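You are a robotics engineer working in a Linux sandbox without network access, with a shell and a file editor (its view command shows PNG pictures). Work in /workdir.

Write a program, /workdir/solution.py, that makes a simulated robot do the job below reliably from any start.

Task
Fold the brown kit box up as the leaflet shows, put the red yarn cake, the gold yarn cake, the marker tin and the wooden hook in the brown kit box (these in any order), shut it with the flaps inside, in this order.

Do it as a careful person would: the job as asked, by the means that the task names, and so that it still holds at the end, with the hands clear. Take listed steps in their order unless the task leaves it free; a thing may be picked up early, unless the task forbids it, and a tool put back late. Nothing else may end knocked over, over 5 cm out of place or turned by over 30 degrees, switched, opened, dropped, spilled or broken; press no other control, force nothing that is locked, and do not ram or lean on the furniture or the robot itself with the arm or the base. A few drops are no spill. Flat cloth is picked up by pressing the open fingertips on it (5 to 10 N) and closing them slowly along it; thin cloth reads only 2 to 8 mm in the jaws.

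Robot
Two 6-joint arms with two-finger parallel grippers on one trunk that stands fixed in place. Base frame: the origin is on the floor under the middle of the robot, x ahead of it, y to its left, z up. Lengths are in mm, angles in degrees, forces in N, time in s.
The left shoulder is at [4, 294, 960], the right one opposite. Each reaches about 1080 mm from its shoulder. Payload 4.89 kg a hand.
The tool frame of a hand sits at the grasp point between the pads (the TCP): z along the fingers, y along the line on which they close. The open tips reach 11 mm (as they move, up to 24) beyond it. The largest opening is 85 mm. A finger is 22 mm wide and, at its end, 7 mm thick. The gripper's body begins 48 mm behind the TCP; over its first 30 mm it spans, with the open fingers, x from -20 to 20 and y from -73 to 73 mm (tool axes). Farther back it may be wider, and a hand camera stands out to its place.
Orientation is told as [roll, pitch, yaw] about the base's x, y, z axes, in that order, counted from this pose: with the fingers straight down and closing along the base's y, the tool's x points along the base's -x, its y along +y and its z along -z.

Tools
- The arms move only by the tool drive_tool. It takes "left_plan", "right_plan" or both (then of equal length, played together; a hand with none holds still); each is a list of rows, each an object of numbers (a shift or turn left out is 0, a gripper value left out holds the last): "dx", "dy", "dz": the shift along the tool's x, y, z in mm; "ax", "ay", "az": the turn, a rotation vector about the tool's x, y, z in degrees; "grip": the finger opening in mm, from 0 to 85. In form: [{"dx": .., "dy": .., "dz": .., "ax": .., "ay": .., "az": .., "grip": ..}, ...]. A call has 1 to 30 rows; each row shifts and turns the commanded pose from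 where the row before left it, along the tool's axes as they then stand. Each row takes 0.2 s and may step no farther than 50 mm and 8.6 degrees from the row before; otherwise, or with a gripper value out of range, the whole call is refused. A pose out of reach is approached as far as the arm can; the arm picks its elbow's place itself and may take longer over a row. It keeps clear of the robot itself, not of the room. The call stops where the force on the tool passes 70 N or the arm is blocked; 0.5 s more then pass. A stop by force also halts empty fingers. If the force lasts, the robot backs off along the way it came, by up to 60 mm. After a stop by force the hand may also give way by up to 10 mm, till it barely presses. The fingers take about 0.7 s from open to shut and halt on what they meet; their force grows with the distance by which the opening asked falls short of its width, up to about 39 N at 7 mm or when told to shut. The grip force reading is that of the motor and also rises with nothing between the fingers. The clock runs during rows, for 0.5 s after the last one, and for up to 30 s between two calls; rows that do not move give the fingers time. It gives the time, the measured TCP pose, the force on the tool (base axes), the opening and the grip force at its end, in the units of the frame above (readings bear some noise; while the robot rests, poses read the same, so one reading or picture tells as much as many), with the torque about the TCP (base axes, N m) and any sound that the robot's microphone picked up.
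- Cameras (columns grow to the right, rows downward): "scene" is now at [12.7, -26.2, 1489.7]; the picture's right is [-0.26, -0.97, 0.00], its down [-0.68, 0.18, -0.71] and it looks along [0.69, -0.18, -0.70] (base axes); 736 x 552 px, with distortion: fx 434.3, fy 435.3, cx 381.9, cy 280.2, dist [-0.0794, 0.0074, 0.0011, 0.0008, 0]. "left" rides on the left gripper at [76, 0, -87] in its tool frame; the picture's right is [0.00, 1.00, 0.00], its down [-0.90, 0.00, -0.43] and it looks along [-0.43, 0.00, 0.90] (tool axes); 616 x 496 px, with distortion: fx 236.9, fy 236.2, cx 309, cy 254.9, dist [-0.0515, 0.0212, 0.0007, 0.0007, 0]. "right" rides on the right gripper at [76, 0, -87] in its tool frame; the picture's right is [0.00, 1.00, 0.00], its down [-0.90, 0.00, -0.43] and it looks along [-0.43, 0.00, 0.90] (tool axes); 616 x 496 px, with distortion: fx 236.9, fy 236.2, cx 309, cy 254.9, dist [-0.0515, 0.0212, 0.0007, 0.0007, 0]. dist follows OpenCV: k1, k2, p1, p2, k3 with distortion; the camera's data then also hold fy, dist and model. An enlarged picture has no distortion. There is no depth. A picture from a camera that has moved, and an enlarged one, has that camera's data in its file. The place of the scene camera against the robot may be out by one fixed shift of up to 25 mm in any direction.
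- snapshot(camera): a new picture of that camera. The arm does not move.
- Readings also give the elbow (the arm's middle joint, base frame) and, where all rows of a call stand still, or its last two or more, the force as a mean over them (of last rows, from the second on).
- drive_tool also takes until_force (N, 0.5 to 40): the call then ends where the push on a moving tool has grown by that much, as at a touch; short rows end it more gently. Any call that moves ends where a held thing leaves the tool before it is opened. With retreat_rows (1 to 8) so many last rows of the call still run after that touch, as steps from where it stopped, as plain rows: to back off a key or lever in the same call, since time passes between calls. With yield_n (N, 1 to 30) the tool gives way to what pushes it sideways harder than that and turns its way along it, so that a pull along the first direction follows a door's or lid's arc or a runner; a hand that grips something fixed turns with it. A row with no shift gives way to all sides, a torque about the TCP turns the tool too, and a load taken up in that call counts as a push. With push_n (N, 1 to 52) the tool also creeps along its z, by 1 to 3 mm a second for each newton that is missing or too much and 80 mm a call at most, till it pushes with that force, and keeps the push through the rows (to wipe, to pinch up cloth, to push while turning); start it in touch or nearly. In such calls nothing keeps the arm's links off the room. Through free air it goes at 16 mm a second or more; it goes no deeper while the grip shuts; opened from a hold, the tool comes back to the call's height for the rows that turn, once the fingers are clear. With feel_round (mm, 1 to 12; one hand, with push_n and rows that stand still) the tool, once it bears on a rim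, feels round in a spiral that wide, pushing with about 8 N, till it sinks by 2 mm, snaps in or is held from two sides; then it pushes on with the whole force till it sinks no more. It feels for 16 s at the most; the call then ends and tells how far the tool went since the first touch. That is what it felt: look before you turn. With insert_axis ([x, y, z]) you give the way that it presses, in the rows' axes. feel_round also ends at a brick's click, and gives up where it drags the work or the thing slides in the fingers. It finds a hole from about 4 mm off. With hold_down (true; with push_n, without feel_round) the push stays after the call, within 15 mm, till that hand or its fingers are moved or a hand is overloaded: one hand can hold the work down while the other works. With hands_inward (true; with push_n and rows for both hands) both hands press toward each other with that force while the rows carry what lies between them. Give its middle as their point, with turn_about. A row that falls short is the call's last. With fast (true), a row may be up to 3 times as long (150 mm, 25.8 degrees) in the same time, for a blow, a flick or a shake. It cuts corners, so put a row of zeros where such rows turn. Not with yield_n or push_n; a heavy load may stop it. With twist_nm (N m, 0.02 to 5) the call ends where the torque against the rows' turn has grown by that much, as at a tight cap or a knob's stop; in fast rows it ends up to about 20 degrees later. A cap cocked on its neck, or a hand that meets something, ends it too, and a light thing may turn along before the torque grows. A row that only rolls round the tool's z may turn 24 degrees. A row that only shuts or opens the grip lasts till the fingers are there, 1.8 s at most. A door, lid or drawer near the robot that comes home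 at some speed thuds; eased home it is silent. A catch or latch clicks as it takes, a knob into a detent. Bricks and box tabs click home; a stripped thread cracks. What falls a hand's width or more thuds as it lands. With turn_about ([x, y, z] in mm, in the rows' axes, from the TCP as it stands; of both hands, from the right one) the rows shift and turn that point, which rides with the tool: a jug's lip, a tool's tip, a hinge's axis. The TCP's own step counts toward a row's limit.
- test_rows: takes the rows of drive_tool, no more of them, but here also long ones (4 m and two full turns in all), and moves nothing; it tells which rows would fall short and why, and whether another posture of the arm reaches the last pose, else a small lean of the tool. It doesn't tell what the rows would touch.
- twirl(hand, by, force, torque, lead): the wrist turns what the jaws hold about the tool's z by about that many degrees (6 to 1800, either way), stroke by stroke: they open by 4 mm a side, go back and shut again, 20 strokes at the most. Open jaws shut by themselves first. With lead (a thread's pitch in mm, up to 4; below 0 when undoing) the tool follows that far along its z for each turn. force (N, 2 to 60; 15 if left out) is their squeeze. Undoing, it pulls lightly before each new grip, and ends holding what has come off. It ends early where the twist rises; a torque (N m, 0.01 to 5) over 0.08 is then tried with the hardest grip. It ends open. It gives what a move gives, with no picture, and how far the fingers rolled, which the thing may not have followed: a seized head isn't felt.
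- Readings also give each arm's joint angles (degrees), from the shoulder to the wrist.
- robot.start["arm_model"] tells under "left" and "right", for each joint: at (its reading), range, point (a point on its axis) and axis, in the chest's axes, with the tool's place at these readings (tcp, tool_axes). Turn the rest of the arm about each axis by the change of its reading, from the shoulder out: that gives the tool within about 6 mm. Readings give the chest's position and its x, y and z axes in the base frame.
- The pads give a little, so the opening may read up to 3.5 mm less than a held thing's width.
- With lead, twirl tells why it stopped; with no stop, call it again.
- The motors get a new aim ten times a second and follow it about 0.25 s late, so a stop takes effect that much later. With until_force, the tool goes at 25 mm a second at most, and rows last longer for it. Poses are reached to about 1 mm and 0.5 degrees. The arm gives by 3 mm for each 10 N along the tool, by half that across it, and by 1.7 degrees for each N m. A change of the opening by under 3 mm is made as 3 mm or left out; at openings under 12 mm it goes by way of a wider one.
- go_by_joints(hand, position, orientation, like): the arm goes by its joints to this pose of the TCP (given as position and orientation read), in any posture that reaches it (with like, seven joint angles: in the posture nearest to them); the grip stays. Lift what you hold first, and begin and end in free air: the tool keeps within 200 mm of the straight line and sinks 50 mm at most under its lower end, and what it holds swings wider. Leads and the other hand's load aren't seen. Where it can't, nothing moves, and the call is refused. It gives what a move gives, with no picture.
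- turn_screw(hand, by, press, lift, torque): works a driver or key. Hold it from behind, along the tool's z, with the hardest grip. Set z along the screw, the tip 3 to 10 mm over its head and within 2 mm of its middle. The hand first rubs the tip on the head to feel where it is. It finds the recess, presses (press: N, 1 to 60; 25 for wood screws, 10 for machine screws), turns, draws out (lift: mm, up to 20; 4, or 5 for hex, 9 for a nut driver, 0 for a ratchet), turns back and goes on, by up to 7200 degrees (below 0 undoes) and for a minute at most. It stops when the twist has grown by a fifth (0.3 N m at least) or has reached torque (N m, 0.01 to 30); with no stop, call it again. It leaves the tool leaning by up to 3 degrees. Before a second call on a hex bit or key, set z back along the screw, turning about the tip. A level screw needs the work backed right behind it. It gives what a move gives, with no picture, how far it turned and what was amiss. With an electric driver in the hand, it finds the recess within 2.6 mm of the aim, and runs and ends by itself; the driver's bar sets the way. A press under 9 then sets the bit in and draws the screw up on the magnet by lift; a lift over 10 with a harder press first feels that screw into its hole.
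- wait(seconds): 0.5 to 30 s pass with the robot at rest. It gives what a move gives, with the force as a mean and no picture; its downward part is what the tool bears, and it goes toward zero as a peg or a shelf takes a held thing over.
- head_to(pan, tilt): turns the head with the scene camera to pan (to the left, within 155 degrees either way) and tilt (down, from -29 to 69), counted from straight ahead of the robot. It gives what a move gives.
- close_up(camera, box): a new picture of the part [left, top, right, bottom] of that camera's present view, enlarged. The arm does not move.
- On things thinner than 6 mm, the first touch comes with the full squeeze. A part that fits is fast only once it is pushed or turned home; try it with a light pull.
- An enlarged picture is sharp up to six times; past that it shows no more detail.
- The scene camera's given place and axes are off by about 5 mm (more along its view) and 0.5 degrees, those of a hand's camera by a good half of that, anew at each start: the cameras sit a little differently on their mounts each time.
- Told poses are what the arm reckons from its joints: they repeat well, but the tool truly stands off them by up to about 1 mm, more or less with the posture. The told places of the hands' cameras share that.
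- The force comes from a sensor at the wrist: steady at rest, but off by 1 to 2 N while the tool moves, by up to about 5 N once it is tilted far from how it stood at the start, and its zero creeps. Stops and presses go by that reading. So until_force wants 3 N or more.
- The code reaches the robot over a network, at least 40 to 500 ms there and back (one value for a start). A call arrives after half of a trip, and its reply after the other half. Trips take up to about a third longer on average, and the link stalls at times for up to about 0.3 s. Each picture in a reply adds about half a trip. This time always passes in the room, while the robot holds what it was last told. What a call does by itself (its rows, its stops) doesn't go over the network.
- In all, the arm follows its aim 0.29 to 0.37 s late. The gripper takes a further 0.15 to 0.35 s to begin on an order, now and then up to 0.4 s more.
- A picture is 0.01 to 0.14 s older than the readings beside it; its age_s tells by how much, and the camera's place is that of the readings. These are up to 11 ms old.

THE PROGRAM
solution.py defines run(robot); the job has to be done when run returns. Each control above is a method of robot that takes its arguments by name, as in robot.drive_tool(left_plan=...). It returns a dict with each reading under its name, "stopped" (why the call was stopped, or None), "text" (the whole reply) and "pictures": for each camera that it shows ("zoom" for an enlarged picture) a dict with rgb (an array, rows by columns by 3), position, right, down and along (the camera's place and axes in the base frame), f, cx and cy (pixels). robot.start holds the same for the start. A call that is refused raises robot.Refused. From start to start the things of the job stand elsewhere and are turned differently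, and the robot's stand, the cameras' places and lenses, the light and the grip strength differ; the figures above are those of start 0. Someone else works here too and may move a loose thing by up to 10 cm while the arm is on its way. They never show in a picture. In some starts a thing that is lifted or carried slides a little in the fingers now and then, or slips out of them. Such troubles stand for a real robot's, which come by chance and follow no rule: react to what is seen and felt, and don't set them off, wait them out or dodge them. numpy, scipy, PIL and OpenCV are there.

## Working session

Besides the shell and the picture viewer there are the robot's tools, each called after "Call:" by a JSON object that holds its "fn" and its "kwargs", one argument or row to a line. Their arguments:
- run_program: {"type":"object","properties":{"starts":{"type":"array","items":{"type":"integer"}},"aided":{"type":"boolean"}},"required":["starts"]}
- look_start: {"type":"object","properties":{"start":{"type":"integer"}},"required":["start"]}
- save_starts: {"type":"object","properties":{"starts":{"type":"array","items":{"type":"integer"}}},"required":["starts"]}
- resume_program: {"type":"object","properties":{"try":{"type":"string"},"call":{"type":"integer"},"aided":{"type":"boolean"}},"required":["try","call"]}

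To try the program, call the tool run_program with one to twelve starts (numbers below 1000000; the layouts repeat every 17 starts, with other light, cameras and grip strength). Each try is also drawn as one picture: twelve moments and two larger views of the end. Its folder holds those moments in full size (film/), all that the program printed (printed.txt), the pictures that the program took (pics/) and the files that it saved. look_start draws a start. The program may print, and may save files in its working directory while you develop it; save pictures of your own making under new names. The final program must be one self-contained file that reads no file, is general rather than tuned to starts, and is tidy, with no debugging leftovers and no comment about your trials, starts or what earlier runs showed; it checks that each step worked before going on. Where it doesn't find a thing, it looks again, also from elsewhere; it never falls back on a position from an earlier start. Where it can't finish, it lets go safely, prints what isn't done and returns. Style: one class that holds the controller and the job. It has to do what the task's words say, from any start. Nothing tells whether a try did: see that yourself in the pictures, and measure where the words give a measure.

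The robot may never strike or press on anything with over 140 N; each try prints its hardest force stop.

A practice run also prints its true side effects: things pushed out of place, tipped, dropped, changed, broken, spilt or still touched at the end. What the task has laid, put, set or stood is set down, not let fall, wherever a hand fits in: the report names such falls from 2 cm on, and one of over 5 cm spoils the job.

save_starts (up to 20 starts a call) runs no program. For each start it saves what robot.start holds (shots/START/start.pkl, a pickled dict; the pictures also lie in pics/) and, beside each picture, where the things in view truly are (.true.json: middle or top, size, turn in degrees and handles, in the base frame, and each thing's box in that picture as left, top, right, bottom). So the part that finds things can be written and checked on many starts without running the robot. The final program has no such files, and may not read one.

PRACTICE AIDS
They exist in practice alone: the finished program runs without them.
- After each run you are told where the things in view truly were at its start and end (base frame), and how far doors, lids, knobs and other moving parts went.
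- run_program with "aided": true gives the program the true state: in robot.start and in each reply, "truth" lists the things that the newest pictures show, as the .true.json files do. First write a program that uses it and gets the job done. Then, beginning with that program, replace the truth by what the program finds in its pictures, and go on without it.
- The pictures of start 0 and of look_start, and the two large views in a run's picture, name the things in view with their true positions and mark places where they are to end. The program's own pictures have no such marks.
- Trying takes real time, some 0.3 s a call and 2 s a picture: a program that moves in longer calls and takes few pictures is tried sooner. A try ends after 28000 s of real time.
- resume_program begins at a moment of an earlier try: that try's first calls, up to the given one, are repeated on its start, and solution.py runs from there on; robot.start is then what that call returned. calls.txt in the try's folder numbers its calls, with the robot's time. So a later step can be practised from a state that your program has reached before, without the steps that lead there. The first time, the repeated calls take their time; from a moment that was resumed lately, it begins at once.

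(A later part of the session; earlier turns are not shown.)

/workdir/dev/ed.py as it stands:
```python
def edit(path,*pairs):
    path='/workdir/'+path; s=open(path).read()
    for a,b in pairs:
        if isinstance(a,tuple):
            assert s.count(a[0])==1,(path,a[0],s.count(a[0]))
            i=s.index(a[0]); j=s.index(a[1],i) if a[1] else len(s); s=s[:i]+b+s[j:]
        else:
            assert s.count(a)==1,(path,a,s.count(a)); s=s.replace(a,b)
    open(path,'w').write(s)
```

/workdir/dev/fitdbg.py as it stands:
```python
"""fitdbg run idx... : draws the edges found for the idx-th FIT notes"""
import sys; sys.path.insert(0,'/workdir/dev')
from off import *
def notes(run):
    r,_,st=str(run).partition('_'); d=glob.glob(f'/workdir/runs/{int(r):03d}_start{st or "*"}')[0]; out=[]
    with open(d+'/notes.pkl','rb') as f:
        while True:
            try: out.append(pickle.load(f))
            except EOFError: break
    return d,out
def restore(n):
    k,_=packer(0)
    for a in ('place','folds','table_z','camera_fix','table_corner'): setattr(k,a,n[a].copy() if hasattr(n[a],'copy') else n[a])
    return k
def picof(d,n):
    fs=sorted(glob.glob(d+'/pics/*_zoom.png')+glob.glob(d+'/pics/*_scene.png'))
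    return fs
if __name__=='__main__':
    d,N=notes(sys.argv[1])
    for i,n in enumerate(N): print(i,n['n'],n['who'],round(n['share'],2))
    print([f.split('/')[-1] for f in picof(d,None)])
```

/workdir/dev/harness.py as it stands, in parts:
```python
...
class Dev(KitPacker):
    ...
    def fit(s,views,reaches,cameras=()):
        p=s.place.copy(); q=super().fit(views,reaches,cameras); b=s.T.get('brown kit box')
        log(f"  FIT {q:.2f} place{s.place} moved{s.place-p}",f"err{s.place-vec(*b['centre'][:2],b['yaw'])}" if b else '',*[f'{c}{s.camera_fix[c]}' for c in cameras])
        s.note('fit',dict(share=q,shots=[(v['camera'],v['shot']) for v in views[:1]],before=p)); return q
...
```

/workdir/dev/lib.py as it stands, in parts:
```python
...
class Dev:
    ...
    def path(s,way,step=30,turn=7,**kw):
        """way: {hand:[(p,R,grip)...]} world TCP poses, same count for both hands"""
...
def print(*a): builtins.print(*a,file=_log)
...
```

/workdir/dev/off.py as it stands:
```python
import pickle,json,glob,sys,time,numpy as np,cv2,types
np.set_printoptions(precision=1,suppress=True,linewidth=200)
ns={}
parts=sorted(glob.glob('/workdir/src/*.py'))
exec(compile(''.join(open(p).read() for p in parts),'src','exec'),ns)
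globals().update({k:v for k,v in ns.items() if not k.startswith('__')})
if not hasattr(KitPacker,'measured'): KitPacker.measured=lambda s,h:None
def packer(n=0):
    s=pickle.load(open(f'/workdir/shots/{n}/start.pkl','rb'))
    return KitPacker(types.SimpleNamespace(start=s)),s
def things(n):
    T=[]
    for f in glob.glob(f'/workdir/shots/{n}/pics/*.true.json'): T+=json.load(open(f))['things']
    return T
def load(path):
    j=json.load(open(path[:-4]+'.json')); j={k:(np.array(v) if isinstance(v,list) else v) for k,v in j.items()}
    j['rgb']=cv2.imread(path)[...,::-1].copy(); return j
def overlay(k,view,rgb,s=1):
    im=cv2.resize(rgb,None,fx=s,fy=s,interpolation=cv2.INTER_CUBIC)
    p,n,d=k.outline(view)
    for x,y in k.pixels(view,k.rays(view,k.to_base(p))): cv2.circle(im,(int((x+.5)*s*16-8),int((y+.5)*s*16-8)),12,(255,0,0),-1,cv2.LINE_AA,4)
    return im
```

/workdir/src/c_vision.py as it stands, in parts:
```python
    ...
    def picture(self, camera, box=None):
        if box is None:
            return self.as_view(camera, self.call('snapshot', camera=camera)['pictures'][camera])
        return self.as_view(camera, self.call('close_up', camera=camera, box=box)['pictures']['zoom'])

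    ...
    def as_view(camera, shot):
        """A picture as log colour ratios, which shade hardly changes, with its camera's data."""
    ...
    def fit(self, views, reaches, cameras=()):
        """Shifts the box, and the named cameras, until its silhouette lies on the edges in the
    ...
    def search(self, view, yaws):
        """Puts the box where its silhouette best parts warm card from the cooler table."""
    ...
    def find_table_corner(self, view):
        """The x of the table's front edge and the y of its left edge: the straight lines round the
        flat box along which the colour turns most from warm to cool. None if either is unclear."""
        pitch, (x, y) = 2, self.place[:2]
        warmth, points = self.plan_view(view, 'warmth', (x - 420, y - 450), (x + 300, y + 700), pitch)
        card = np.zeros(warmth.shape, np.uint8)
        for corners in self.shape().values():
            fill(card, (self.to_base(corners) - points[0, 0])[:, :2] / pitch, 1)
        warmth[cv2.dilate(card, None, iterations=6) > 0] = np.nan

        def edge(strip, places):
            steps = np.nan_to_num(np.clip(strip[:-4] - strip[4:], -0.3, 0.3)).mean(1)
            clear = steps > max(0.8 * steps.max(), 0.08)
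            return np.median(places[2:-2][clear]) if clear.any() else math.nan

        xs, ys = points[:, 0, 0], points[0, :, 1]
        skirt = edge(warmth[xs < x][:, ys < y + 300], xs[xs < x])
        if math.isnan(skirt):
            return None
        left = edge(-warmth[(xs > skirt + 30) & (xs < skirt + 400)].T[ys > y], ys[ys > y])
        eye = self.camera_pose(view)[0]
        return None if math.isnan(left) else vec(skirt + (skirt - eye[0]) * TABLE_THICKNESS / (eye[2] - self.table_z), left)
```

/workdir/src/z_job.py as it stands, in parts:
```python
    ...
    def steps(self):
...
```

Call:
{"fn": "save_starts", "kwargs": {
  "starts": [17,18,19,20,21,22,23,24,25,26,27,28,29,30,31,32,33,34,35,36]
}}

```text
shots/17: start.pkl, pics/000_scene.true.json, pics/000_right.true.json, pics/000_left.true.json
shots/18: start.pkl, pics/000_scene.true.json, pics/000_right.true.json, pics/000_left.true.json
shots/19: start.pkl, pics/000_scene.true.json, pics/000_right.true.json, pics/000_left.true.json
shots/20: start.pkl, pics/000_scene.true.json, pics/000_right.true.json, pics/000_left.true.json
shots/21: start.pkl, pics/000_scene.true.json, pics/000_right.true.json, pics/000_left.true.json
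shots/22: start.pkl, pics/000_scene.true.json, pics/000_right.true.json, pics/000_left.true.json
shots/23: start.pkl, pics/000_scene.true.json, pics/000_right.true.json, pics/000_left.true.json
shots/24: start.pkl, pics/000_scene.true.json, pics/000_right.true.json, pics/000_left.true.json
shots/25: start.pkl, pics/000_scene.true.json, pics/000_right.true.json, pics/000_left.true.json
shots/26: start.pkl, pics/000_scene.true.json, pics/000_right.true.json, pics/000_left.true.json
shots/27: start.pkl, pics/000_scene.true.json, pics/000_right.true.json, pics/000_left.true.json
shots/28: start.pkl, pics/000_scene.true.json, pics/000_right.true.json, pics/000_left.true.json
shots/29: start.pkl, pics/000_scene.true.json, pics/000_right.true.json, pics/000_left.true.json
shots/30: start.pkl, pics/000_scene.true.json, pics/000_right.true.json, pics/000_left.true.json
shots/31: start.pkl, pics/000_scene.true.json, pics/000_right.true.json, pics/000_left.true.json
shots/32: start.pkl, pics/000_scene.true.json, pics/000_right.true.json, pics/000_left.true.json
shots/33: start.pkl, pics/000_scene.true.json, pics/000_right.true.json, pics/000_left.true.json
shots/34: start.pkl, pics/000_scene.true.json, pics/000_right.true.json, pics/000_left.true.json
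shots/35: start.pkl, pics/000_scene.true.json, pics/000_right.true.json, pics/000_left.true.json
shots/36: start.pkl, pics/000_scene.true.json, pics/000_right.true.json, pics/000_left.true.json
```

Call:
{"fn": "save_starts", "kwargs": {
  "starts": [37,38,39,40,41,42,43,44,45,46,47,48,49,50,51,52,53,54,55,56]
}}

```text
shots/37: start.pkl, pics/000_scene.true.json, pics/000_right.true.json, pics/000_left.true.json
shots/38: start.pkl, pics/000_scene.true.json, pics/000_right.true.json, pics/000_left.true.json
shots/39: start.pkl, pics/000_scene.true.json, pics/000_right.true.json, pics/000_left.true.json
shots/40: start.pkl, pics/000_scene.true.json, pics/000_right.true.json, pics/000_left.true.json
shots/41: start.pkl, pics/000_scene.true.json, pics/000_right.true.json, pics/000_left.true.json
shots/42: start.pkl, pics/000_scene.true.json, pics/000_right.true.json, pics/000_left.true.json
shots/43: start.pkl, pics/000_scene.true.json, pics/000_right.true.json, pics/000_left.true.json
shots/44: start.pkl, pics/000_scene.true.json, pics/000_right.true.json, pics/000_left.true.json
shots/45: start.pkl, pics/000_scene.true.json, pics/000_right.true.json, pics/000_left.true.json
shots/46: start.pkl, pics/000_scene.true.json, pics/000_right.true.json, pics/000_left.true.json
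shots/47: start.pkl, pics/000_scene.true.json, pics/000_right.true.json, pics/000_left.true.json
shots/48: start.pkl, pics/000_scene.true.json, pics/000_right.true.json, pics/000_left.true.json
shots/49: start.pkl, pics/000_scene.true.json, pics/000_right.true.json, pics/000_left.true.json
shots/50: start.pkl, pics/000_scene.true.json, pics/000_right.true.json, pics/000_left.true.json
shots/51: start.pkl, pics/000_scene.true.json, pics/000_right.true.json, pics/000_left.true.json
shots/52: start.pkl, pics/000_scene.true.json, pics/000_right.true.json, pics/000_left.true.json
shots/53: start.pkl, pics/000_scene.true.json, pics/000_right.true.json, pics/000_left.true.json
shots/54: start.pkl, pics/000_scene.true.json, pics/000_right.true.json, pics/000_left.true.json
shots/55: start.pkl, pics/000_scene.true.json, pics/000_right.true.json, pics/000_left.true.json
shots/56: start.pkl, pics/000_scene.true.json, pics/000_right.true.json, pics/000_left.true.json
```

Call:
{"fn": "save_starts", "kwargs": {
  "starts": [57,58,59,60,61,62,63,64,65,66,67,68,69,70,71,72,73,74,75,76]
}}

```text
shots/57: start.pkl, pics/000_scene.true.json, pics/000_right.true.json, pics/000_left.true.json
shots/58: start.pkl, pics/000_scene.true.json, pics/000_right.true.json, pics/000_left.true.json
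shots/59: start.pkl, pics/000_scene.true.json, pics/000_right.true.json, pics/000_left.true.json
shots/60: start.pkl, pics/000_scene.true.json, pics/000_right.true.json, pics/000_left.true.json
shots/61: start.pkl, pics/000_scene.true.json, pics/000_right.true.json, pics/000_left.true.json
shots/62: start.pkl, pics/000_scene.true.json, pics/000_right.true.json, pics/000_left.true.json
shots/63: start.pkl, pics/000_scene.true.json, pics/000_right.true.json, pics/000_left.true.json
shots/64: start.pkl, pics/000_scene.true.json, pics/000_right.true.json, pics/000_left.true.json
shots/65: start.pkl, pics/000_scene.true.json, pics/000_right.true.json, pics/000_left.true.json
shots/66: start.pkl, pics/000_scene.true.json, pics/000_right.true.json, pics/000_left.true.json
shots/67: start.pkl, pics/000_scene.true.json, pics/000_right.true.json, pics/000_left.true.json
shots/68: start.pkl, pics/000_scene.true.json, pics/000_right.true.json, pics/000_left.true.json
shots/69: start.pkl, pics/000_scene.true.json, pics/000_right.true.json, pics/000_left.true.json
shots/70: start.pkl, pics/000_scene.true.json, pics/000_right.true.json, pics/000_left.true.json
shots/71: start.pkl, pics/000_scene.true.json, pics/000_right.true.json, pics/000_left.true.json
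shots/72: start.pkl, pics/000_scene.true.json, pics/000_right.true.json, pics/000_left.true.json
shots/73: start.pkl, pics/000_scene.true.json, pics/000_right.true.json, pics/000_left.true.json
shots/74: start.pkl, pics/000_scene.true.json, pics/000_right.true.json, pics/000_left.true.json
shots/75: start.pkl, pics/000_scene.true.json, pics/000_right.true.json, pics/000_left.true.json
shots/76: start.pkl, pics/000_scene.true.json, pics/000_right.true.json, pics/000_left.true.json
```

```bash
cd /workdir && python3 - <<'EOF'
import sys; sys.path.insert(0,'/workdir/dev')
from ed import edit
edit('src/c_vision.py',
("""            clear = steps > max(0.8 * steps.max(), 0.08)
            return np.median(places[2:-2][clear]) if clear.any() else math.nan
""","""            steps = np.convolve(steps, np.ones(3) / 3, 'same')
            return places[steps.argmax() + 2] if steps.max() > 0.06 else None
"""),
("if math.isnan(skirt):","if skirt is None:"),("None if math.isnan(left)","None if left is None"))
EOF
cat > dev/corner.py <<'EOF'
import sys; sys.path.insert(0,'/workdir/dev')
from fitdbg import *
from multiprocessing import Pool
cv2.setNumThreads(1)
_c=np.convolve; M=[]
def conv(*a):
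    r=_c(*a); i=r.argmax(); o=r.copy(); o[max(i-12,0):i+12]=0; M.append((round(r.max(),2),round(o.max(),2))); return r
np.convolve=conv
def one(n):
    M.clear()
    if isinstance(n,int):
        k,s=packer(n); shot=s['pictures']['scene']; b=[t for t in things(n) if t['name']=='brown kit box']; b=b and (b[0].get('centre') or b[0].get('middle'))
    else:
        d,N=notes(n); k,_=packer(0); shot=N[0]['shots'][0][1]; b=N[0]['T']['brown kit box']['centre']
    v=k.as_view('scene',shot); k.search(v,range(-180,180,4)); q=k.fit([v],(20,10,5),['scene']); c=k.find_table_corner(v)
    return f"{n}:q{q:.2f} {None if c is None else (c-k.place[:2]+b[:2]).round().astype(int) if b else c} {' '.join(f'{a:.2f}/{o:.2f}' for a,o in M)}"
if __name__=='__main__':
    runs=[d.split('/')[-1].replace('_start','_') for r in (46,49,56) for d in glob.glob(f'/workdir/runs/0{r}_*')]
    L=[[n for n in range(77) if n%17==l]+[r for r in runs if int(r.split('_')[1])%17==l] for l in range(17)]
    with Pool(4) as p:
        for l in L: print(' | '.join(p.map(one,l)))
EOF
nproc; time OMP_NUM_THREADS=1 python3 dev/corner.py
```

```text
2
0:q0.93 [551 301] 0.29/0.02 0.12/0.00 | 17:q0.77 [550 301] 0.29/0.02 0.12/0.00 | 34:q0.93 [551 301] 0.26/0.02 0.12/0.00 | 51:q0.76 [551 301] 0.26/0.02 0.12/0.01 | 68:q0.94 [551 299] 0.27/0.02 0.12/0.00 | 046_0:q0.95 [551 301] 0.29/0.02 0.12/0.00
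1:q0.96 [551 348] 0.27/0.02 0.29/0.00 | 18:q0.87 [549 348] 0.22/0.02 0.27/0.02 | 35:q0.94 [551 346] 0.21/0.02 0.28/0.00 | 52:q0.92 [551 348] 0.28/0.02 0.29/0.03 | 69:q0.94 [551 348] 0.26/0.02 0.30/0.01
2:q0.84 [601 350] 0.20/0.02 0.23/0.02 | 19:q0.90 [601 348] 0.20/0.03 0.29/0.02 | 36:q0.85 [601 347] 0.24/0.03 0.29/0.03 | 53:q0.92 [602 348] 0.22/0.03 0.29/0.03 | 70:q0.85 [601 348] 0.25/0.03 0.29/0.02 | 046_2:q0.91 [601 350] 0.19/0.03 0.26/0.01
3:q0.87 [550 348] 0.28/0.03 0.29/0.01 | 20:q0.85 [549 348] 0.28/0.03 0.29/0.01 | 37:q0.92 [551 348] 0.28/0.03 0.30/0.01 | 54:q0.88 [549 348] 0.28/0.03 0.29/0.01 | 71:q0.90 [552 348] 0.26/0.03 0.29/0.01 | 046_3:q0.96 [550 348] 0.29/0.03 0.30/0.00
4:q0.95 [550 249] 0.25/0.02 0.29/0.00 | 21:q0.93 [550 249] 0.25/0.02 0.29/0.01 | 38:q0.77 [550 249] 0.24/0.02 0.29/0.01 | 55:q0.94 [552 249] 0.24/0.02 0.28/0.01 | 72:q0.93 [551 249] 0.26/0.02 0.29/0.02 | 046_4:q0.97 [550 249] 0.26/0.02 0.28/0.00
5:q0.95 [551 399] 0.24/0.02 0.30/0.00 | 22:q0.95 [551 399] 0.24/0.02 0.29/0.00 | 39:q0.97 [550 397] 0.23/0.02 0.29/0.01 | 56:q0.97 [550 399] 0.24/0.02 0.29/0.00 | 73:q0.94 [550 399] 0.22/0.02 0.29/0.03 | 049_5:q0.98 [551 397] 0.24/0.02 0.30/0.00
6:q0.91 [552 299] 0.28/0.02 0.29/0.00 | 23:q0.93 [550 299] 0.26/0.02 0.29/0.00 | 40:q0.95 [551 299] 0.29/0.02 0.30/0.00 | 57:q0.97 [551 297] 0.28/0.03 0.29/0.00 | 74:q0.96 [552 297] 0.25/0.02 0.29/0.01 | 049_6:q0.97 [551 299] 0.28/0.02 0.29/0.00
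7:q0.95 [601 348] 0.23/0.02 0.29/0.02 | 24:q0.90 [603 349] 0.19/0.02 0.30/0.01 | 41:q0.96 [600 349] 0.24/0.01 0.29/0.00 | 58:q0.95 [601 348] 0.22/0.02 0.30/0.00 | 75:q0.90 [603 349] 0.25/0.01 0.30/0.01 | 049_7:q0.97 [601 348] 0.24/0.01 0.29/0.00
8:q0.89 [600 298] 0.25/0.04 0.28/0.02 | 25:q0.97 [599 298] 0.26/0.04 0.29/0.00 | 42:q0.96 [601 298] 0.28/0.04 0.30/0.00 | 59:q0.97 [602 298] 0.28/0.04 0.30/0.01 | 76:q0.84 [600 298] 0.28/0.04 0.30/0.01 | 049_8:q0.96 [600 298] 0.23/0.04 0.28/0.00
9:q0.95 [550 398] 0.20/0.02 0.30/0.00 | 26:q0.98 [550 398] 0.23/0.01 0.30/0.03 | 43:q0.96 [550 398] 0.21/0.01 0.29/0.01 | 60:q0.92 [552 398] 0.17/0.01 0.28/0.02 | 056_9:q0.94 [550 398] 0.21/0.02 0.29/0.00
10:q0.92 [549 398] 0.17/0.01 0.29/0.00 | 27:q0.94 [550 398] 0.18/0.02 0.30/0.02 | 44:q0.94 [552 398] 0.13/0.02 0.27/0.01 | 61:q0.97 [551 398] 0.17/0.02 0.29/0.03 | 056_10:q0.91 [549 398] 0.17/0.02 0.29/0.00
11:q0.96 [602 350] 0.23/0.02 0.13/0.02 | 28:q0.97 [600 348] 0.27/0.02 0.13/0.01 | 45:q0.91 [601 348] 0.28/0.02 0.13/0.00 | 62:q0.95 [601 348] 0.29/0.01 0.14/0.02 | 056_11:q0.96 [601 350] 0.23/0.02 0.13/0.01
12:q0.98 [601 349] 0.26/0.02 0.26/0.02 | 29:q0.97 [603 349] 0.25/0.02 0.26/0.02 | 46:q0.98 [602 349] 0.25/0.02 0.26/0.02 | 63:q0.94 [602 349] 0.27/0.02 0.26/0.02 | 056_12:q0.98 [601 349] 0.26/0.02 0.26/0.00
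13:q0.79 [553 250] 0.12/0.02 0.27/0.05 | 30:q0.92 [550 250] 0.15/0.01 0.28/0.05 | 47:q0.94 [548 249] 0.14/0.01 0.28/0.01 | 64:q0.90 [551 250] 0.13/0.03 0.30/0.04 | 056_13:q0.85 [553 250] 0.12/0.01 0.26/0.01
14:q0.96 [552 349] 0.24/0.02 0.29/0.01 | 31:q0.98 [549 349] 0.28/0.02 0.29/0.01 | 48:q0.98 [552 347] 0.27/0.02 0.30/0.02 | 65:q0.97 [550 347] 0.25/0.02 0.29/0.01
15:q0.95 [551 349] 0.23/0.02 0.29/0.01 | 32:q0.94 [551 347] 0.24/0.02 0.29/0.02 | 49:q0.95 [551 349] 0.23/0.02 0.29/0.01 | 66:q0.91 [551 347] 0.17/0.02 0.28/0.02 | 056_15:q0.96 [551 349] 0.23/0.02 0.29/0.00
16:q0.94 [550 347] 0.25/0.02 0.29/0.00 | 33:q0.95 [552 349] 0.25/0.01 0.29/0.02 | 50:q0.97 [550 349] 0.26/0.01 0.30/0.03 | 67:q0.95 [550 349] 0.25/0.02 0.30/0.00
real	0m33.235s
user	0m55.800s
sys	0m3.058s
```

```bash
cd /workdir && ./sm 56 | grep -v "seen clearly"; ./pr 56_9 | cut -c1-150 | grep -B14 -A22 SETBACK | grep -vE "wait|rest<|snapshot"; ./pr 56_10 | cut -c1-150 | grep -B12 -A45 SETBACK | grep -E "break_crease|bend|SETBACK|FIT"| grep -v "settle\|approach"
```

```text
--- 10
fold_sides: SETBACK the far side did not come up
== end call 448 t=834 LS=89 LF=90 LB=89 RS=89 RF=90 RB=89 IW=86 WT=93 FW=90 FL=88 LW=99 RW=99 LID=92 BW=89
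--- 11
== end call 93 t=160 LID=-2
--- 12
== end call 95 t=170 LID=-2 BW=-2
--- 13
== end call 108 t=183 LID=-2 BW=-2 FW=-2
--- 15
== end call 429 t=887 LS=88 LF=90 LB=90 RS=88 RF=90 RB=90 IW=86 WT=94 FW=89 FL=88 LW=98 RW=99 LID=92 BW=88
--- 9
red: SETBACK the red yarn cake was not between the fingers
== end call 440 t=959 LS=88 LF=90 LB=90 RS=88 RF=90 RB=92 IW=88 WT=91 FW=90 FL=88 LW=99 RW=99 LID=92 BW=89
320 picture<close_up close_up
 SPOT scene red yarn cake [709.6 -418.3] box[52.8 -574.3] h-31 err[-3.4 -3.3]
321 hover<find_item R[52.6 -573.8 145.] F[-0.1 -0.4 -0.6] g85
 SPOT right red yarn cake [712.2 -416.] box[55.3 -572.] h2 err[-0.8 -1.]
324 settle<pick R[55.8 -572.3 76.9] F[-0. 0.2 -0.4] g69
325 settle<pick R[54.7 -572.3 76.6] F[-0.1 -0. -0.7] g69
 SPOT right red yarn cake [712.5 -415.9] box[55.6 -571.9] h-2 err[-0.5 -0.9]
328 pick<pack R[54.8 -572.3 16.9] F[-0. 0.2 -1.] g69 cake[72. -647. 16.]y-117
329 grip<pick R[54.7 -572.3 10.7] F[0.1 0.2 -0.9] g40
SETBACK the red yarn cake was not between the fingers
330 back_off<attempt R[55. -572.5 40.5] F[0.1 0.1 -0.2] g40
332 picture<close_up close_up
 SPOT scene red yarn cake [723.1 -494.8] box[67.7 -650.6] h-35 err[-3.9 -3.8]
333 hover<find_item R[66.9 -651.4 143.9] F[-0.4 -0. -0.2] g85
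 SPOT right red yarn cake [726.3 -491.9] box[70.8 -647.6] h-4 err[-0.7 -0.9]
336 settle<pick R[69.4 -648.9 74.9] F[0.5 0.3 -0.8] g69
337 settle<pick R[71.2 -647.3 77.] F[0.7 0.7 -1.] g69
 SPOT right red yarn cake [726.6 -491.4] box[71.1 -647.1] h27 err[-0.4 -0.4]
340 pick<pack R[71.1 -647.4 17.] F[0.2 0.6 -0.4] g69
341 grip<pick R[71. -647.4 12.3] F[0.2 0.7 0.] g47
342 carry<put R[70.9 -647.6 56.3] F[0.2 0.3 -1.8] g47 cake[72. -647. 60.]y-117
343 carry<put R[-14.5 -229.5 54.5] F[0.2 0. -1.6] g47 cake[-14. -229. 58.]y-117 cake[152. -396. 16.]y148
344 carry<put R[-14.3 -189. 54.3] F[0. -0.6 -1.] g47 cake[-14. -189. 58.]y-148 cake[152. -396. 16.]y148
345 picture<close_up close_up
 FIT 0.89 place[667.3 156.9 -1.] moved[0.1 0. 0.] err[-0.7 -1.1 -0.]
346 carry<put R[-14.4 -148.8 54.1] F[0.1 -0.3 -0.7] g47 cake[-14. -149. 58.]y-148
347 carry<put R[-13.8 -124.5 83.] F[0.4 0.4 -1.3] g47 cake[-13. -124. 87.]y-148
 FIT 0.78 place[668.7 156.8 -0.7] moved[-0.3 0.1 -0.3] err[-0.3 -0.2 -0.7]
91 touch_down<break_crease L[165.6 -0.2 1.7] F[-0. 0.3 2.] STOP touch
92 break_crease<fold_up L[161.8 -0.1 1.4] F[0.5 0.1 3.]
93 push<break_crease L[158.9 0.6 2.] F[10.4 0.8 1.8]
94 push<break_crease L[148.5 -0. 25.9] F[-0.8 0.6 0.4] RS=4
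95 break_crease<fold_up L[127.6 -0.2 46.4] F[-0.8 -0.1 0.3]
96 break_crease<fold_up L[157.5 0.4 67.6] F[-0.8 -0. 0.]
SETBACK the far side did not come up
 FIT 0.72 place[667.1 156.6 -0.4] moved[-1.6 -0.1 0.3] err[-0.9 -0.4 -0.4]
 FIT 0.65 place[667.2 156.8 -0.4] moved[0.1 0.2 -0.] err[-0.8 -0.2 -0.4]
111 touch_down<break_crease L[165.7 -0.3 1.8] F[-0.5 0.3 1.] STOP touch
112 break_crease<fold_up L[162. 0.6 1.8] F[1.2 -0.8 3.5]
113 push<break_crease L[159.6 1. 1.8] F[10.9 0.6 1.5]
114 push<break_crease L[150.9 1. 27.4] F[7.4 0.4 0.5] RS=35
115 break_crease<fold_up L[130.1 0.7 45.1] F[3.6 1.1 2.] RS=66
116 break_crease<fold_up L[158.9 -0.6 66.1] F[-0.8 -0.3 -0.4] RS=31
120 bend<fold_up L[78.8 -0.2 28.7] F[8.7 -1.7 6.2] RS=139 RF=-8 RB=-8
121 steady_force<bend wait L[6.1 -2.3 5.4] R[-2.5 -0.8 34.7] RS=141 RF=-14 RB=-14
122 bend<fold_up L[141.8 -0. 28.6] F[-0.6 0.1 0.] RS=81 RF=-1 RB=-1
123 steady_force<bend wait L[-0.9 -0.1 0.2] R[-2.5 -0.8 34.7]
 FIT 0.78 place[666.7 157.1 -0.3] moved[-0.5 0.3 0.1] err[-0.3 0.1 -0.3]
```

```bash
cd /workdir && ./mk
```

```text
(no output)
```

Call:
{"fn": "run_program", "kwargs": {
  "starts": [11,12,13,14,16,17],
  "aided": true
}}

```text
start 11: the program ran to its end; ended at 821 s after 427 calls; force stops 0; side effects: none; picture: runs/060_start11/film.png
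truly, at the start (base frame, mm): brown kit box middle [776.0, 46.0, 741.0], turned 7.0 degrees; yarn cake middle [719.0, -202.0, 756.0], turned -92.0 degrees; brown kit box inside top [776.0, 48.0, 743.0], turned 7.0 degrees; yarn cake middle [793.0, -227.0, 756.0], turned -127.0 degrees; marker tin middle [876.0, -491.0, 749.0], turned 177.0 degrees; wooden hook middle [711.0, -445.0, 748.0], turned 95.0 degrees; brown kit box left back ear middle [643.0, 133.0, 741.0], turned to 0.0 degrees (shut 90.0, open 0.0); brown kit box left side middle [655.0, 32.0, 741.0], turned to 0.0 degrees (shut 90.0, open 0.0); brown kit box left lid wing middle [641.0, 234.0, 741.0], turned to 0.0 degrees (shut 90.0, open 0.0); brown kit box left front ear middle [668.0, -70.0, 741.0], turned to -0.0 degrees (shut 90.0, open 0.0); brown kit box back wall middle [764.0, 148.0, 741.0], turned to -0.0 degrees (shut 90.0, open 0.0); brown kit box lid middle [752.0, 244.0, 741.0], turned to 0.0 degrees (shut 90.0, open 0.0); crown band middle [736.0, -695.0, 774.0], turned -90.0 degrees; brown kit box front wall middle [789.0, -55.0, 741.0], turned to -0.0 degrees (shut 90.0, open 0.0); brown kit box wall top middle [792.0, -84.0, 741.0], turned to -0.0 degrees (shut 90.0, open 0.0); brown kit box inner wall middle [796.0, -112.0, 741.0], turned to -0.0 degrees (shut 90.0, open 0.0)
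truly, at the end (base frame, mm): brown kit box middle [725.0, 106.0, 741.0], turned -2.0 degrees; brown kit box inside top [725.0, 108.0, 743.0], turned -2.0 degrees
truly, parts that move: brown kit box left back ear turns from 90 (shut) to 0 (open) degrees: 0 at the start, -13.2 to 163.4 on the way, 89.4 at the end; brown kit box left side turns from 90 (shut) to 0 (open) degrees: 0 at the start, 0 to 141 on the way, 89.4 at the end; brown kit box left lid wing turns from 90 (shut) to 0 (open) degrees: 0 at the start, 0 to 171.7 on the way, 98.1 at the end; brown kit box left front ear turns from 90 (shut) to 0 (open) degrees: -0 at the start, -13.2 to 160.7 on the way, 89.6 at the end; brown kit box back wall turns from 90 (shut) to 0 (open) degrees: -0 at the start, -1.2 to 90.5 on the way, 87.6 at the end; brown kit box lid turns from 90 (shut) to 0 (open) degrees: 0 at the start, -0.2 to 93.2 on the way, 93.2 at the end; brown kit box front wall turns from 90 (shut) to 0 (open) degrees: -0 at the start, -0.1 to 92.4 on the way, 89.4 at the end; brown kit box wall top turns from 90 (shut) to 0 (open) degrees: -0 at the start, -0 to 92.6 on the way, 90.8 at the end
The box is folded, packed and shut.

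start 12: the program ran to its end; ended at 883 s after 428 calls; force stops 0; side effects: none; picture: runs/060_start12/film.png
truly, at the start (base frame, mm): brown kit box middle [756.0, 13.0, 741.0], turned -10.0 degrees; yarn cake middle [779.0, -251.0, 756.0], turned 60.0 degrees; brown kit box inside top [756.0, 14.0, 743.0], turned -10.0 degrees; yarn cake middle [670.0, -338.0, 756.0], turned 162.0 degrees; marker tin middle [662.0, -424.0, 749.0], turned 80.0 degrees; wooden hook middle [894.0, -479.0, 748.0], turned -16.0 degrees; brown kit box left side middle [635.0, 34.0, 741.0], turned to 0.0 degrees (shut 90.0, open 0.0); brown kit box left front ear middle [618.0, -67.0, 741.0], turned to -0.0 degrees (shut 90.0, open 0.0); brown kit box left back ear middle [653.0, 134.0, 741.0], turned to 0.0 degrees (shut 90.0, open 0.0); brown kit box front wall middle [738.0, -88.0, 741.0], turned to -0.0 degrees (shut 90.0, open 0.0); brown kit box wall top middle [733.0, -117.0, 741.0], turned to -0.0 degrees (shut 90.0, open 0.0); brown kit box inner wall middle [728.0, -145.0, 741.0], turned to -0.0 degrees (shut 90.0, open 0.0); brown kit box back wall middle [773.0, 113.0, 741.0], turned to -0.0 degrees (shut 90.0, open 0.0); brown kit box left lid wing middle [680.0, 231.0, 741.0], turned to 0.0 degrees (shut 90.0, open 0.0); crown band middle [736.0, -695.0, 774.0], turned -90.0 degrees; brown kit box lid middle [790.0, 209.0, 741.0], turned to 0.0 degrees (shut 90.0, open 0.0)
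truly, at the end (base frame, mm): brown kit box middle [721.0, 105.0, 741.0], turned -1.0 degrees; brown kit box inside top [721.0, 107.0, 743.0], turned -1.0 degrees
truly, parts that move: brown kit box left side turns from 90 (shut) to 0 (open) degrees: 0 at the start, -0.1 to 140.9 on the way, 89.8 at the end; brown kit box left front ear turns from 90 (shut) to 0 (open) degrees: -0 at the start, -13.2 to 162.2 on the way, 89.6 at the end; brown kit box left back ear turns from 90 (shut) to 0 (open) degrees: 0 at the start, -13.2 to 164.2 on the way, 89.5 at the end; brown kit box front wall turns from 90 (shut) to 0 (open) degrees: -0 at the start, -0.1 to 92.2 on the way, 89.5 at the end; brown kit box wall top turns from 90 (shut) to 0 (open) degrees: -0 at the start, -0.1 to 98.4 on the way, 93.9 at the end; brown kit box inner wall turns from 90 (shut) to 0 (open) degrees: -0 at the start, -0 to 109 on the way, 85.3 at the end; brown kit box back wall turns from 90 (shut) to 0 (open) degrees: -0 at the start, -0.2 to 90.5 on the way, 87.6 at the end; brown kit box left lid wing turns from 90 (shut) to 0 (open) degrees: 0 at the start, 0 to 170.4 on the way, 97.9 at the end
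The box is folded, packed and shut.

start 13: the program ran to its end; ended at 845 s after 456 calls; force stops 1, the hardest at 70 N; side effects: none; picture: runs/060_start13/film.png
truly, at the start (base frame, mm): brown kit box middle [708.0, -168.0, 741.0], turned 33.0 degrees; yarn cake middle [792.0, -590.0, 756.0], turned -5.0 degrees; brown kit box inside top [707.0, -167.0, 743.0], turned 33.0 degrees; yarn cake middle [784.0, -448.0, 756.0], turned -37.0 degrees; marker tin middle [618.0, -437.0, 749.0], turned -84.0 degrees; wooden hook middle [845.0, -463.0, 748.0], turned 87.0 degrees; brown kit box lid middle [600.0, -1.0, 741.0], turned to -0.0 degrees (shut 90.0, open 0.0); brown kit box left lid wing middle [504.0, -58.0, 741.0], turned to 0.0 degrees (shut 90.0, open 0.0); brown kit box lid flap middle [550.0, 77.0, 741.0], turned to 0.0 degrees (shut 90.0, open 0.0); brown kit box back wall middle [652.0, -82.0, 741.0], turned to -0.0 degrees (shut 90.0, open 0.0); brown kit box left back ear middle [550.0, -149.0, 741.0], turned to 0.0 degrees (shut 90.0, open 0.0); brown kit box right lid wing middle [692.0, 62.0, 741.0], turned to 0.0 degrees (shut 90.0, open 0.0); brown kit box right back ear middle [755.0, -17.0, 741.0], turned to 0.0 degrees (shut 90.0, open 0.0); brown kit box left side middle [605.0, -234.0, 741.0], turned to 0.0 degrees (shut 90.0, open 0.0); brown kit box right side middle [810.0, -102.0, 741.0], turned to -0.0 degrees (shut 90.0, open 0.0); brown kit box front wall middle [763.0, -254.0, 741.0], turned to -0.0 degrees (shut 90.0, open 0.0)
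truly, at the end (base frame, mm): brown kit box middle [675.0, 2.0, 741.0], turned -1.0 degrees; brown kit box inside top [675.0, 3.0, 743.0], turned -1.0 degrees
truly, parts that move: brown kit box lid turns from 90 (shut) to 0 (open) degrees: -0 at the start, -0.2 to 93.2 on the way, 93.2 at the end; brown kit box left lid wing turns from 90 (shut) to 0 (open) degrees: 0 at the start, 0 to 168.3 on the way, 96.2 at the end; brown kit box lid flap turns from 90 (shut) to 0 (open) degrees: 0 at the start, 0 to 109.7 on the way, 86.5 at the end; brown kit box back wall turns from 90 (shut) to 0 (open) degrees: -0 at the start, -1.2 to 90.5 on the way, 87.6 at the end; brown kit box left back ear turns from 90 (shut) to 0 (open) degrees: 0 at the start, -15.7 to 162.4 on the way, 89.5 at the end; brown kit box right lid wing turns from 90 (shut) to 0 (open) degrees: 0 at the start, 0 to 172 on the way, 98.4 at the end; brown kit box right back ear turns from 90 (shut) to 0 (open) degrees: 0 at the start, -9.8 to 160.7 on the way, 89.5 at the end; brown kit box left side turns from 90 (shut) to 0 (open) degrees: 0 at the start, 0 to 141.9 on the way, 89.8 at the end
square_up setback: an arm was stopped (stopped in row 14 (left hand): the force on the tool passed 
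The box is folded, packed and shut.

start 14: the program ran to its end; ended at 855 s after 441 calls; force stops 0; side effects: none; picture: runs/060_start14/film.png
truly, at the start (base frame, mm): brown kit box middle [717.0, -133.0, 741.0], turned 0.0 degrees; yarn cake middle [915.0, -256.0, 756.0], turned -2.0 degrees; brown kit box inside top [717.0, -131.0, 743.0], turned 0.0 degrees; yarn cake middle [791.0, -392.0, 756.0], turned -81.0 degrees; marker tin middle [693.0, -400.0, 749.0], turned 138.0 degrees; wooden hook middle [654.0, -506.0, 748.0], turned -166.0 degrees; brown kit box left back ear middle [595.0, -32.0, 741.0], turned to 0.0 degrees (shut 90.0, open 0.0); brown kit box left lid wing middle [605.0, 69.0, 741.0], turned to 0.0 degrees (shut 90.0, open 0.0); crown band middle [686.0, -695.0, 774.0], turned -90.0 degrees; brown kit box left side middle [595.0, -134.0, 741.0], turned to 0.0 degrees (shut 90.0, open 0.0); brown kit box lid middle [716.0, 66.0, 741.0], turned to 0.0 degrees (shut 90.0, open 0.0); brown kit box back wall middle [717.0, -31.0, 741.0], turned to -0.0 degrees (shut 90.0, open 0.0); brown kit box lid flap middle [716.0, 159.0, 741.0], turned to 0.0 degrees (shut 90.0, open 0.0); brown kit box left front ear middle [596.0, -236.0, 741.0], turned to -0.0 degrees (shut 90.0, open 0.0); brown kit box right lid wing middle [828.0, 70.0, 741.0], turned to 0.0 degrees (shut 90.0, open 0.0); brown kit box right back ear middle [839.0, -31.0, 741.0], turned to 0.0 degrees (shut 90.0, open 0.0)
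truly, at the end (base frame, mm): brown kit box middle [678.0, 107.0, 741.0], turned -1.0 degrees; brown kit box inside top [678.0, 108.0, 743.0], turned -1.0 degrees; brown kit box left back ear middle [610.0, 181.0, 767.0], turned to 89.9 degrees (shut 90.0, open 0.0); crown band middle [686.0, -695.0, 774.0], turned -90.0 degrees
truly, parts that move: brown kit box left back ear turns from 90 (shut) to 0 (open) degrees: 0 at the start, -14.4 to 163.3 on the way, 89.9 at the end; brown kit box left lid wing turns from 90 (shut) to 0 (open) degrees: 0 at the start, 0 to 172 on the way, 98.5 at the end; brown kit box left side turns from 90 (shut) to 0 (open) degrees: 0 at the start, 0 to 141.6 on the way, 89.8 at the end; brown kit box lid turns from 90 (shut) to 0 (open) degrees: 0 at the start, -0.2 to 92.4 on the way, 92.4 at the end; brown kit box back wall turns from 90 (shut) to 0 (open) degrees: -0 at the start, -0.3 to 90.5 on the way, 87.6 at the end; brown kit box lid flap turns from 90 (shut) to 0 (open) degrees: 0 at the start, 0 to 112.5 on the way, 87.3 at the end; brown kit box left front ear turns from 90 (shut) to 0 (open) degrees: -0 at the start, -14.4 to 163.2 on the way, 89.6 at the end; brown kit box right lid wing turns from 90 (shut) to 0 (open) degrees: 0 at the start, 0 to 171.6 on the way, 98.2 at the end
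The box is folded, packed and shut.

start 16: the program ran to its end; ended at 893 s after 446 calls; force stops 0; side effects: none; picture: runs/060_start16/film.png
truly, at the start (base frame, mm): brown kit box middle [740.0, -11.0, 741.0], turned 17.0 degrees; yarn cake middle [693.0, -281.0, 756.0], turned -42.0 degrees; brown kit box inside top [739.0, -10.0, 743.0], turned 17.0 degrees; yarn cake middle [715.0, -404.0, 756.0], turned -79.0 degrees; marker tin middle [821.0, -371.0, 749.0], turned 65.0 degrees; wooden hook middle [701.0, -500.0, 748.0], turned -27.0 degrees; crown band middle [686.0, -695.0, 774.0], turned -90.0 degrees; brown kit box left back ear middle [594.0, 51.0, 741.0], turned to 0.0 degrees (shut 90.0, open 0.0); brown kit box left side middle [623.0, -46.0, 741.0], turned to 0.0 degrees (shut 90.0, open 0.0); tall spike middle [837.0, -653.0, 780.0], turned -180.0 degrees; brown kit box left lid wing middle [575.0, 151.0, 741.0], turned to 0.0 degrees (shut 90.0, open 0.0); brown kit box back wall middle [711.0, 87.0, 741.0], turned to -0.0 degrees (shut 90.0, open 0.0); brown kit box left front ear middle [652.0, -145.0, 741.0], turned to -0.0 degrees (shut 90.0, open 0.0); tall spike middle [837.0, -705.0, 780.0], turned -180.0 degrees; tall spike middle [889.0, -653.0, 780.0], turned -180.0 degrees; brown kit box lid middle [683.0, 180.0, 741.0], turned to 0.0 degrees (shut 90.0, open 0.0)
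truly, at the end (base frame, mm): brown kit box middle [671.0, 104.0, 741.0], turned -1.0 degrees; brown kit box inside top [671.0, 106.0, 743.0], turned -1.0 degrees; brown kit box left back ear middle [604.0, 179.0, 767.0], turned to 89.9 degrees (shut 90.0, open 0.0); crown band middle [686.0, -695.0, 774.0], turned -90.0 degrees
truly, parts that move: brown kit box left back ear turns from 90 (shut) to 0 (open) degrees: 0 at the start, -14.1 to 163.9 on the way, 89.9 at the end; brown kit box left side turns from 90 (shut) to 0 (open) degrees: 0 at the start, 0 to 141.4 on the way, 89.5 at the end; brown kit box left lid wing turns from 90 (shut) to 0 (open) degrees: 0 at the start, 0 to 172 on the way, 99 at the end; brown kit box back wall turns from 90 (shut) to 0 (open) degrees: -0 at the start, -0.6 to 90.5 on the way, 87.7 at the end; brown kit box left front ear turns from 90 (shut) to 0 (open) degrees: -0 at the start, -14.1 to 161.2 on the way, 89.6 at the end; brown kit box lid turns from 90 (shut) to 0 (open) degrees: 0 at the start, -0.2 to 93.3 on the way, 93.3 at the end; brown kit box lid flap turns from 90 (shut) to 0 (open) degrees: 0 at the start, 0 to 111.6 on the way, 86.5 at the end; brown kit box right lid wing turns from 90 (shut) to 0 (open) degrees: 0 at the start, 0 to 170.2 on the way, 97.7 at the end
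wooden setback: the wooden hook was not found
The box is folded, packed and shut.

start 17: the program ran to its end; ended at 838 s after 427 calls; force stops 0; side effects: none; picture: runs/060_start17/film.png
truly, at the start (base frame, mm): brown kit box middle [763.0, 13.0, 741.0], turned -21.0 degrees; yarn cake middle [643.0, -374.0, 756.0], turned 25.0 degrees; brown kit box inside top [764.0, 14.0, 743.0], turned -21.0 degrees; yarn cake middle [705.0, -465.0, 756.0], turned -159.0 degrees; marker tin middle [850.0, -469.0, 749.0], turned -123.0 degrees; wooden hook middle [761.0, -231.0, 748.0], turned 21.0 degrees; brown kit box left side middle [649.0, 57.0, 741.0], turned to 0.0 degrees (shut 90.0, open 0.0); brown kit box left back ear middle [687.0, 152.0, 741.0], turned to 0.0 degrees (shut 90.0, open 0.0); brown kit box left front ear middle [612.0, -38.0, 741.0], turned to -0.0 degrees (shut 90.0, open 0.0); crown band middle [686.0, -745.0, 774.0], turned -90.0 degrees; brown kit box left lid wing middle [733.0, 242.0, 741.0], turned to 0.0 degrees (shut 90.0, open 0.0); brown kit box back wall middle [800.0, 108.0, 741.0], turned to -0.0 degrees (shut 90.0, open 0.0); brown kit box front wall middle [726.0, -83.0, 741.0], turned to -0.0 degrees (shut 90.0, open 0.0); brown kit box wall top middle [715.0, -110.0, 741.0], turned to -0.0 degrees (shut 90.0, open 0.0); brown kit box inner wall middle [705.0, -136.0, 741.0], turned to -0.0 degrees (shut 90.0, open 0.0); brown kit box lid middle [836.0, 198.0, 741.0], turned to 0.0 degrees (shut 90.0, open 0.0)
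truly, at the end (base frame, mm): brown kit box middle [668.0, 56.0, 741.0], turned -1.0 degrees; brown kit box inside top [668.0, 58.0, 743.0], turned -1.0 degrees
truly, parts that move: brown kit box left side turns from 90 (shut) to 0 (open) degrees: 0 at the start, 0 to 141.9 on the way, 89.7 at the end; brown kit box left back ear turns from 90 (shut) to 0 (open) degrees: 0 at the start, -15.7 to 161.9 on the way, 89.4 at the end; brown kit box left front ear turns from 90 (shut) to 0 (open) degrees: -0 at the start, -15.8 to 161.2 on the way, 89.6 at the end; brown kit box left lid wing turns from 90 (shut) to 0 (open) degrees: 0 at the start, 0 to 170.9 on the way, 98.2 at the end; brown kit box back wall turns from 90 (shut) to 0 (open) degrees: -0 at the start, -0.4 to 90.5 on the way, 87.6 at the end; brown kit box front wall turns from 90 (shut) to 0 (open) degrees: -0 at the start, -0.1 to 92.3 on the way, 89.5 at the end; brown kit box wall top turns from 90 (shut) to 0 (open) degrees: -0 at the start, -0.1 to 98.4 on the way, 93.5 at the end; brown kit box inner wall turns from 90 (shut) to 0 (open) degrees: -0 at the start, -0 to 108.5 on the way, 85.6 at the end
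The box is folded, packed and shut.
```

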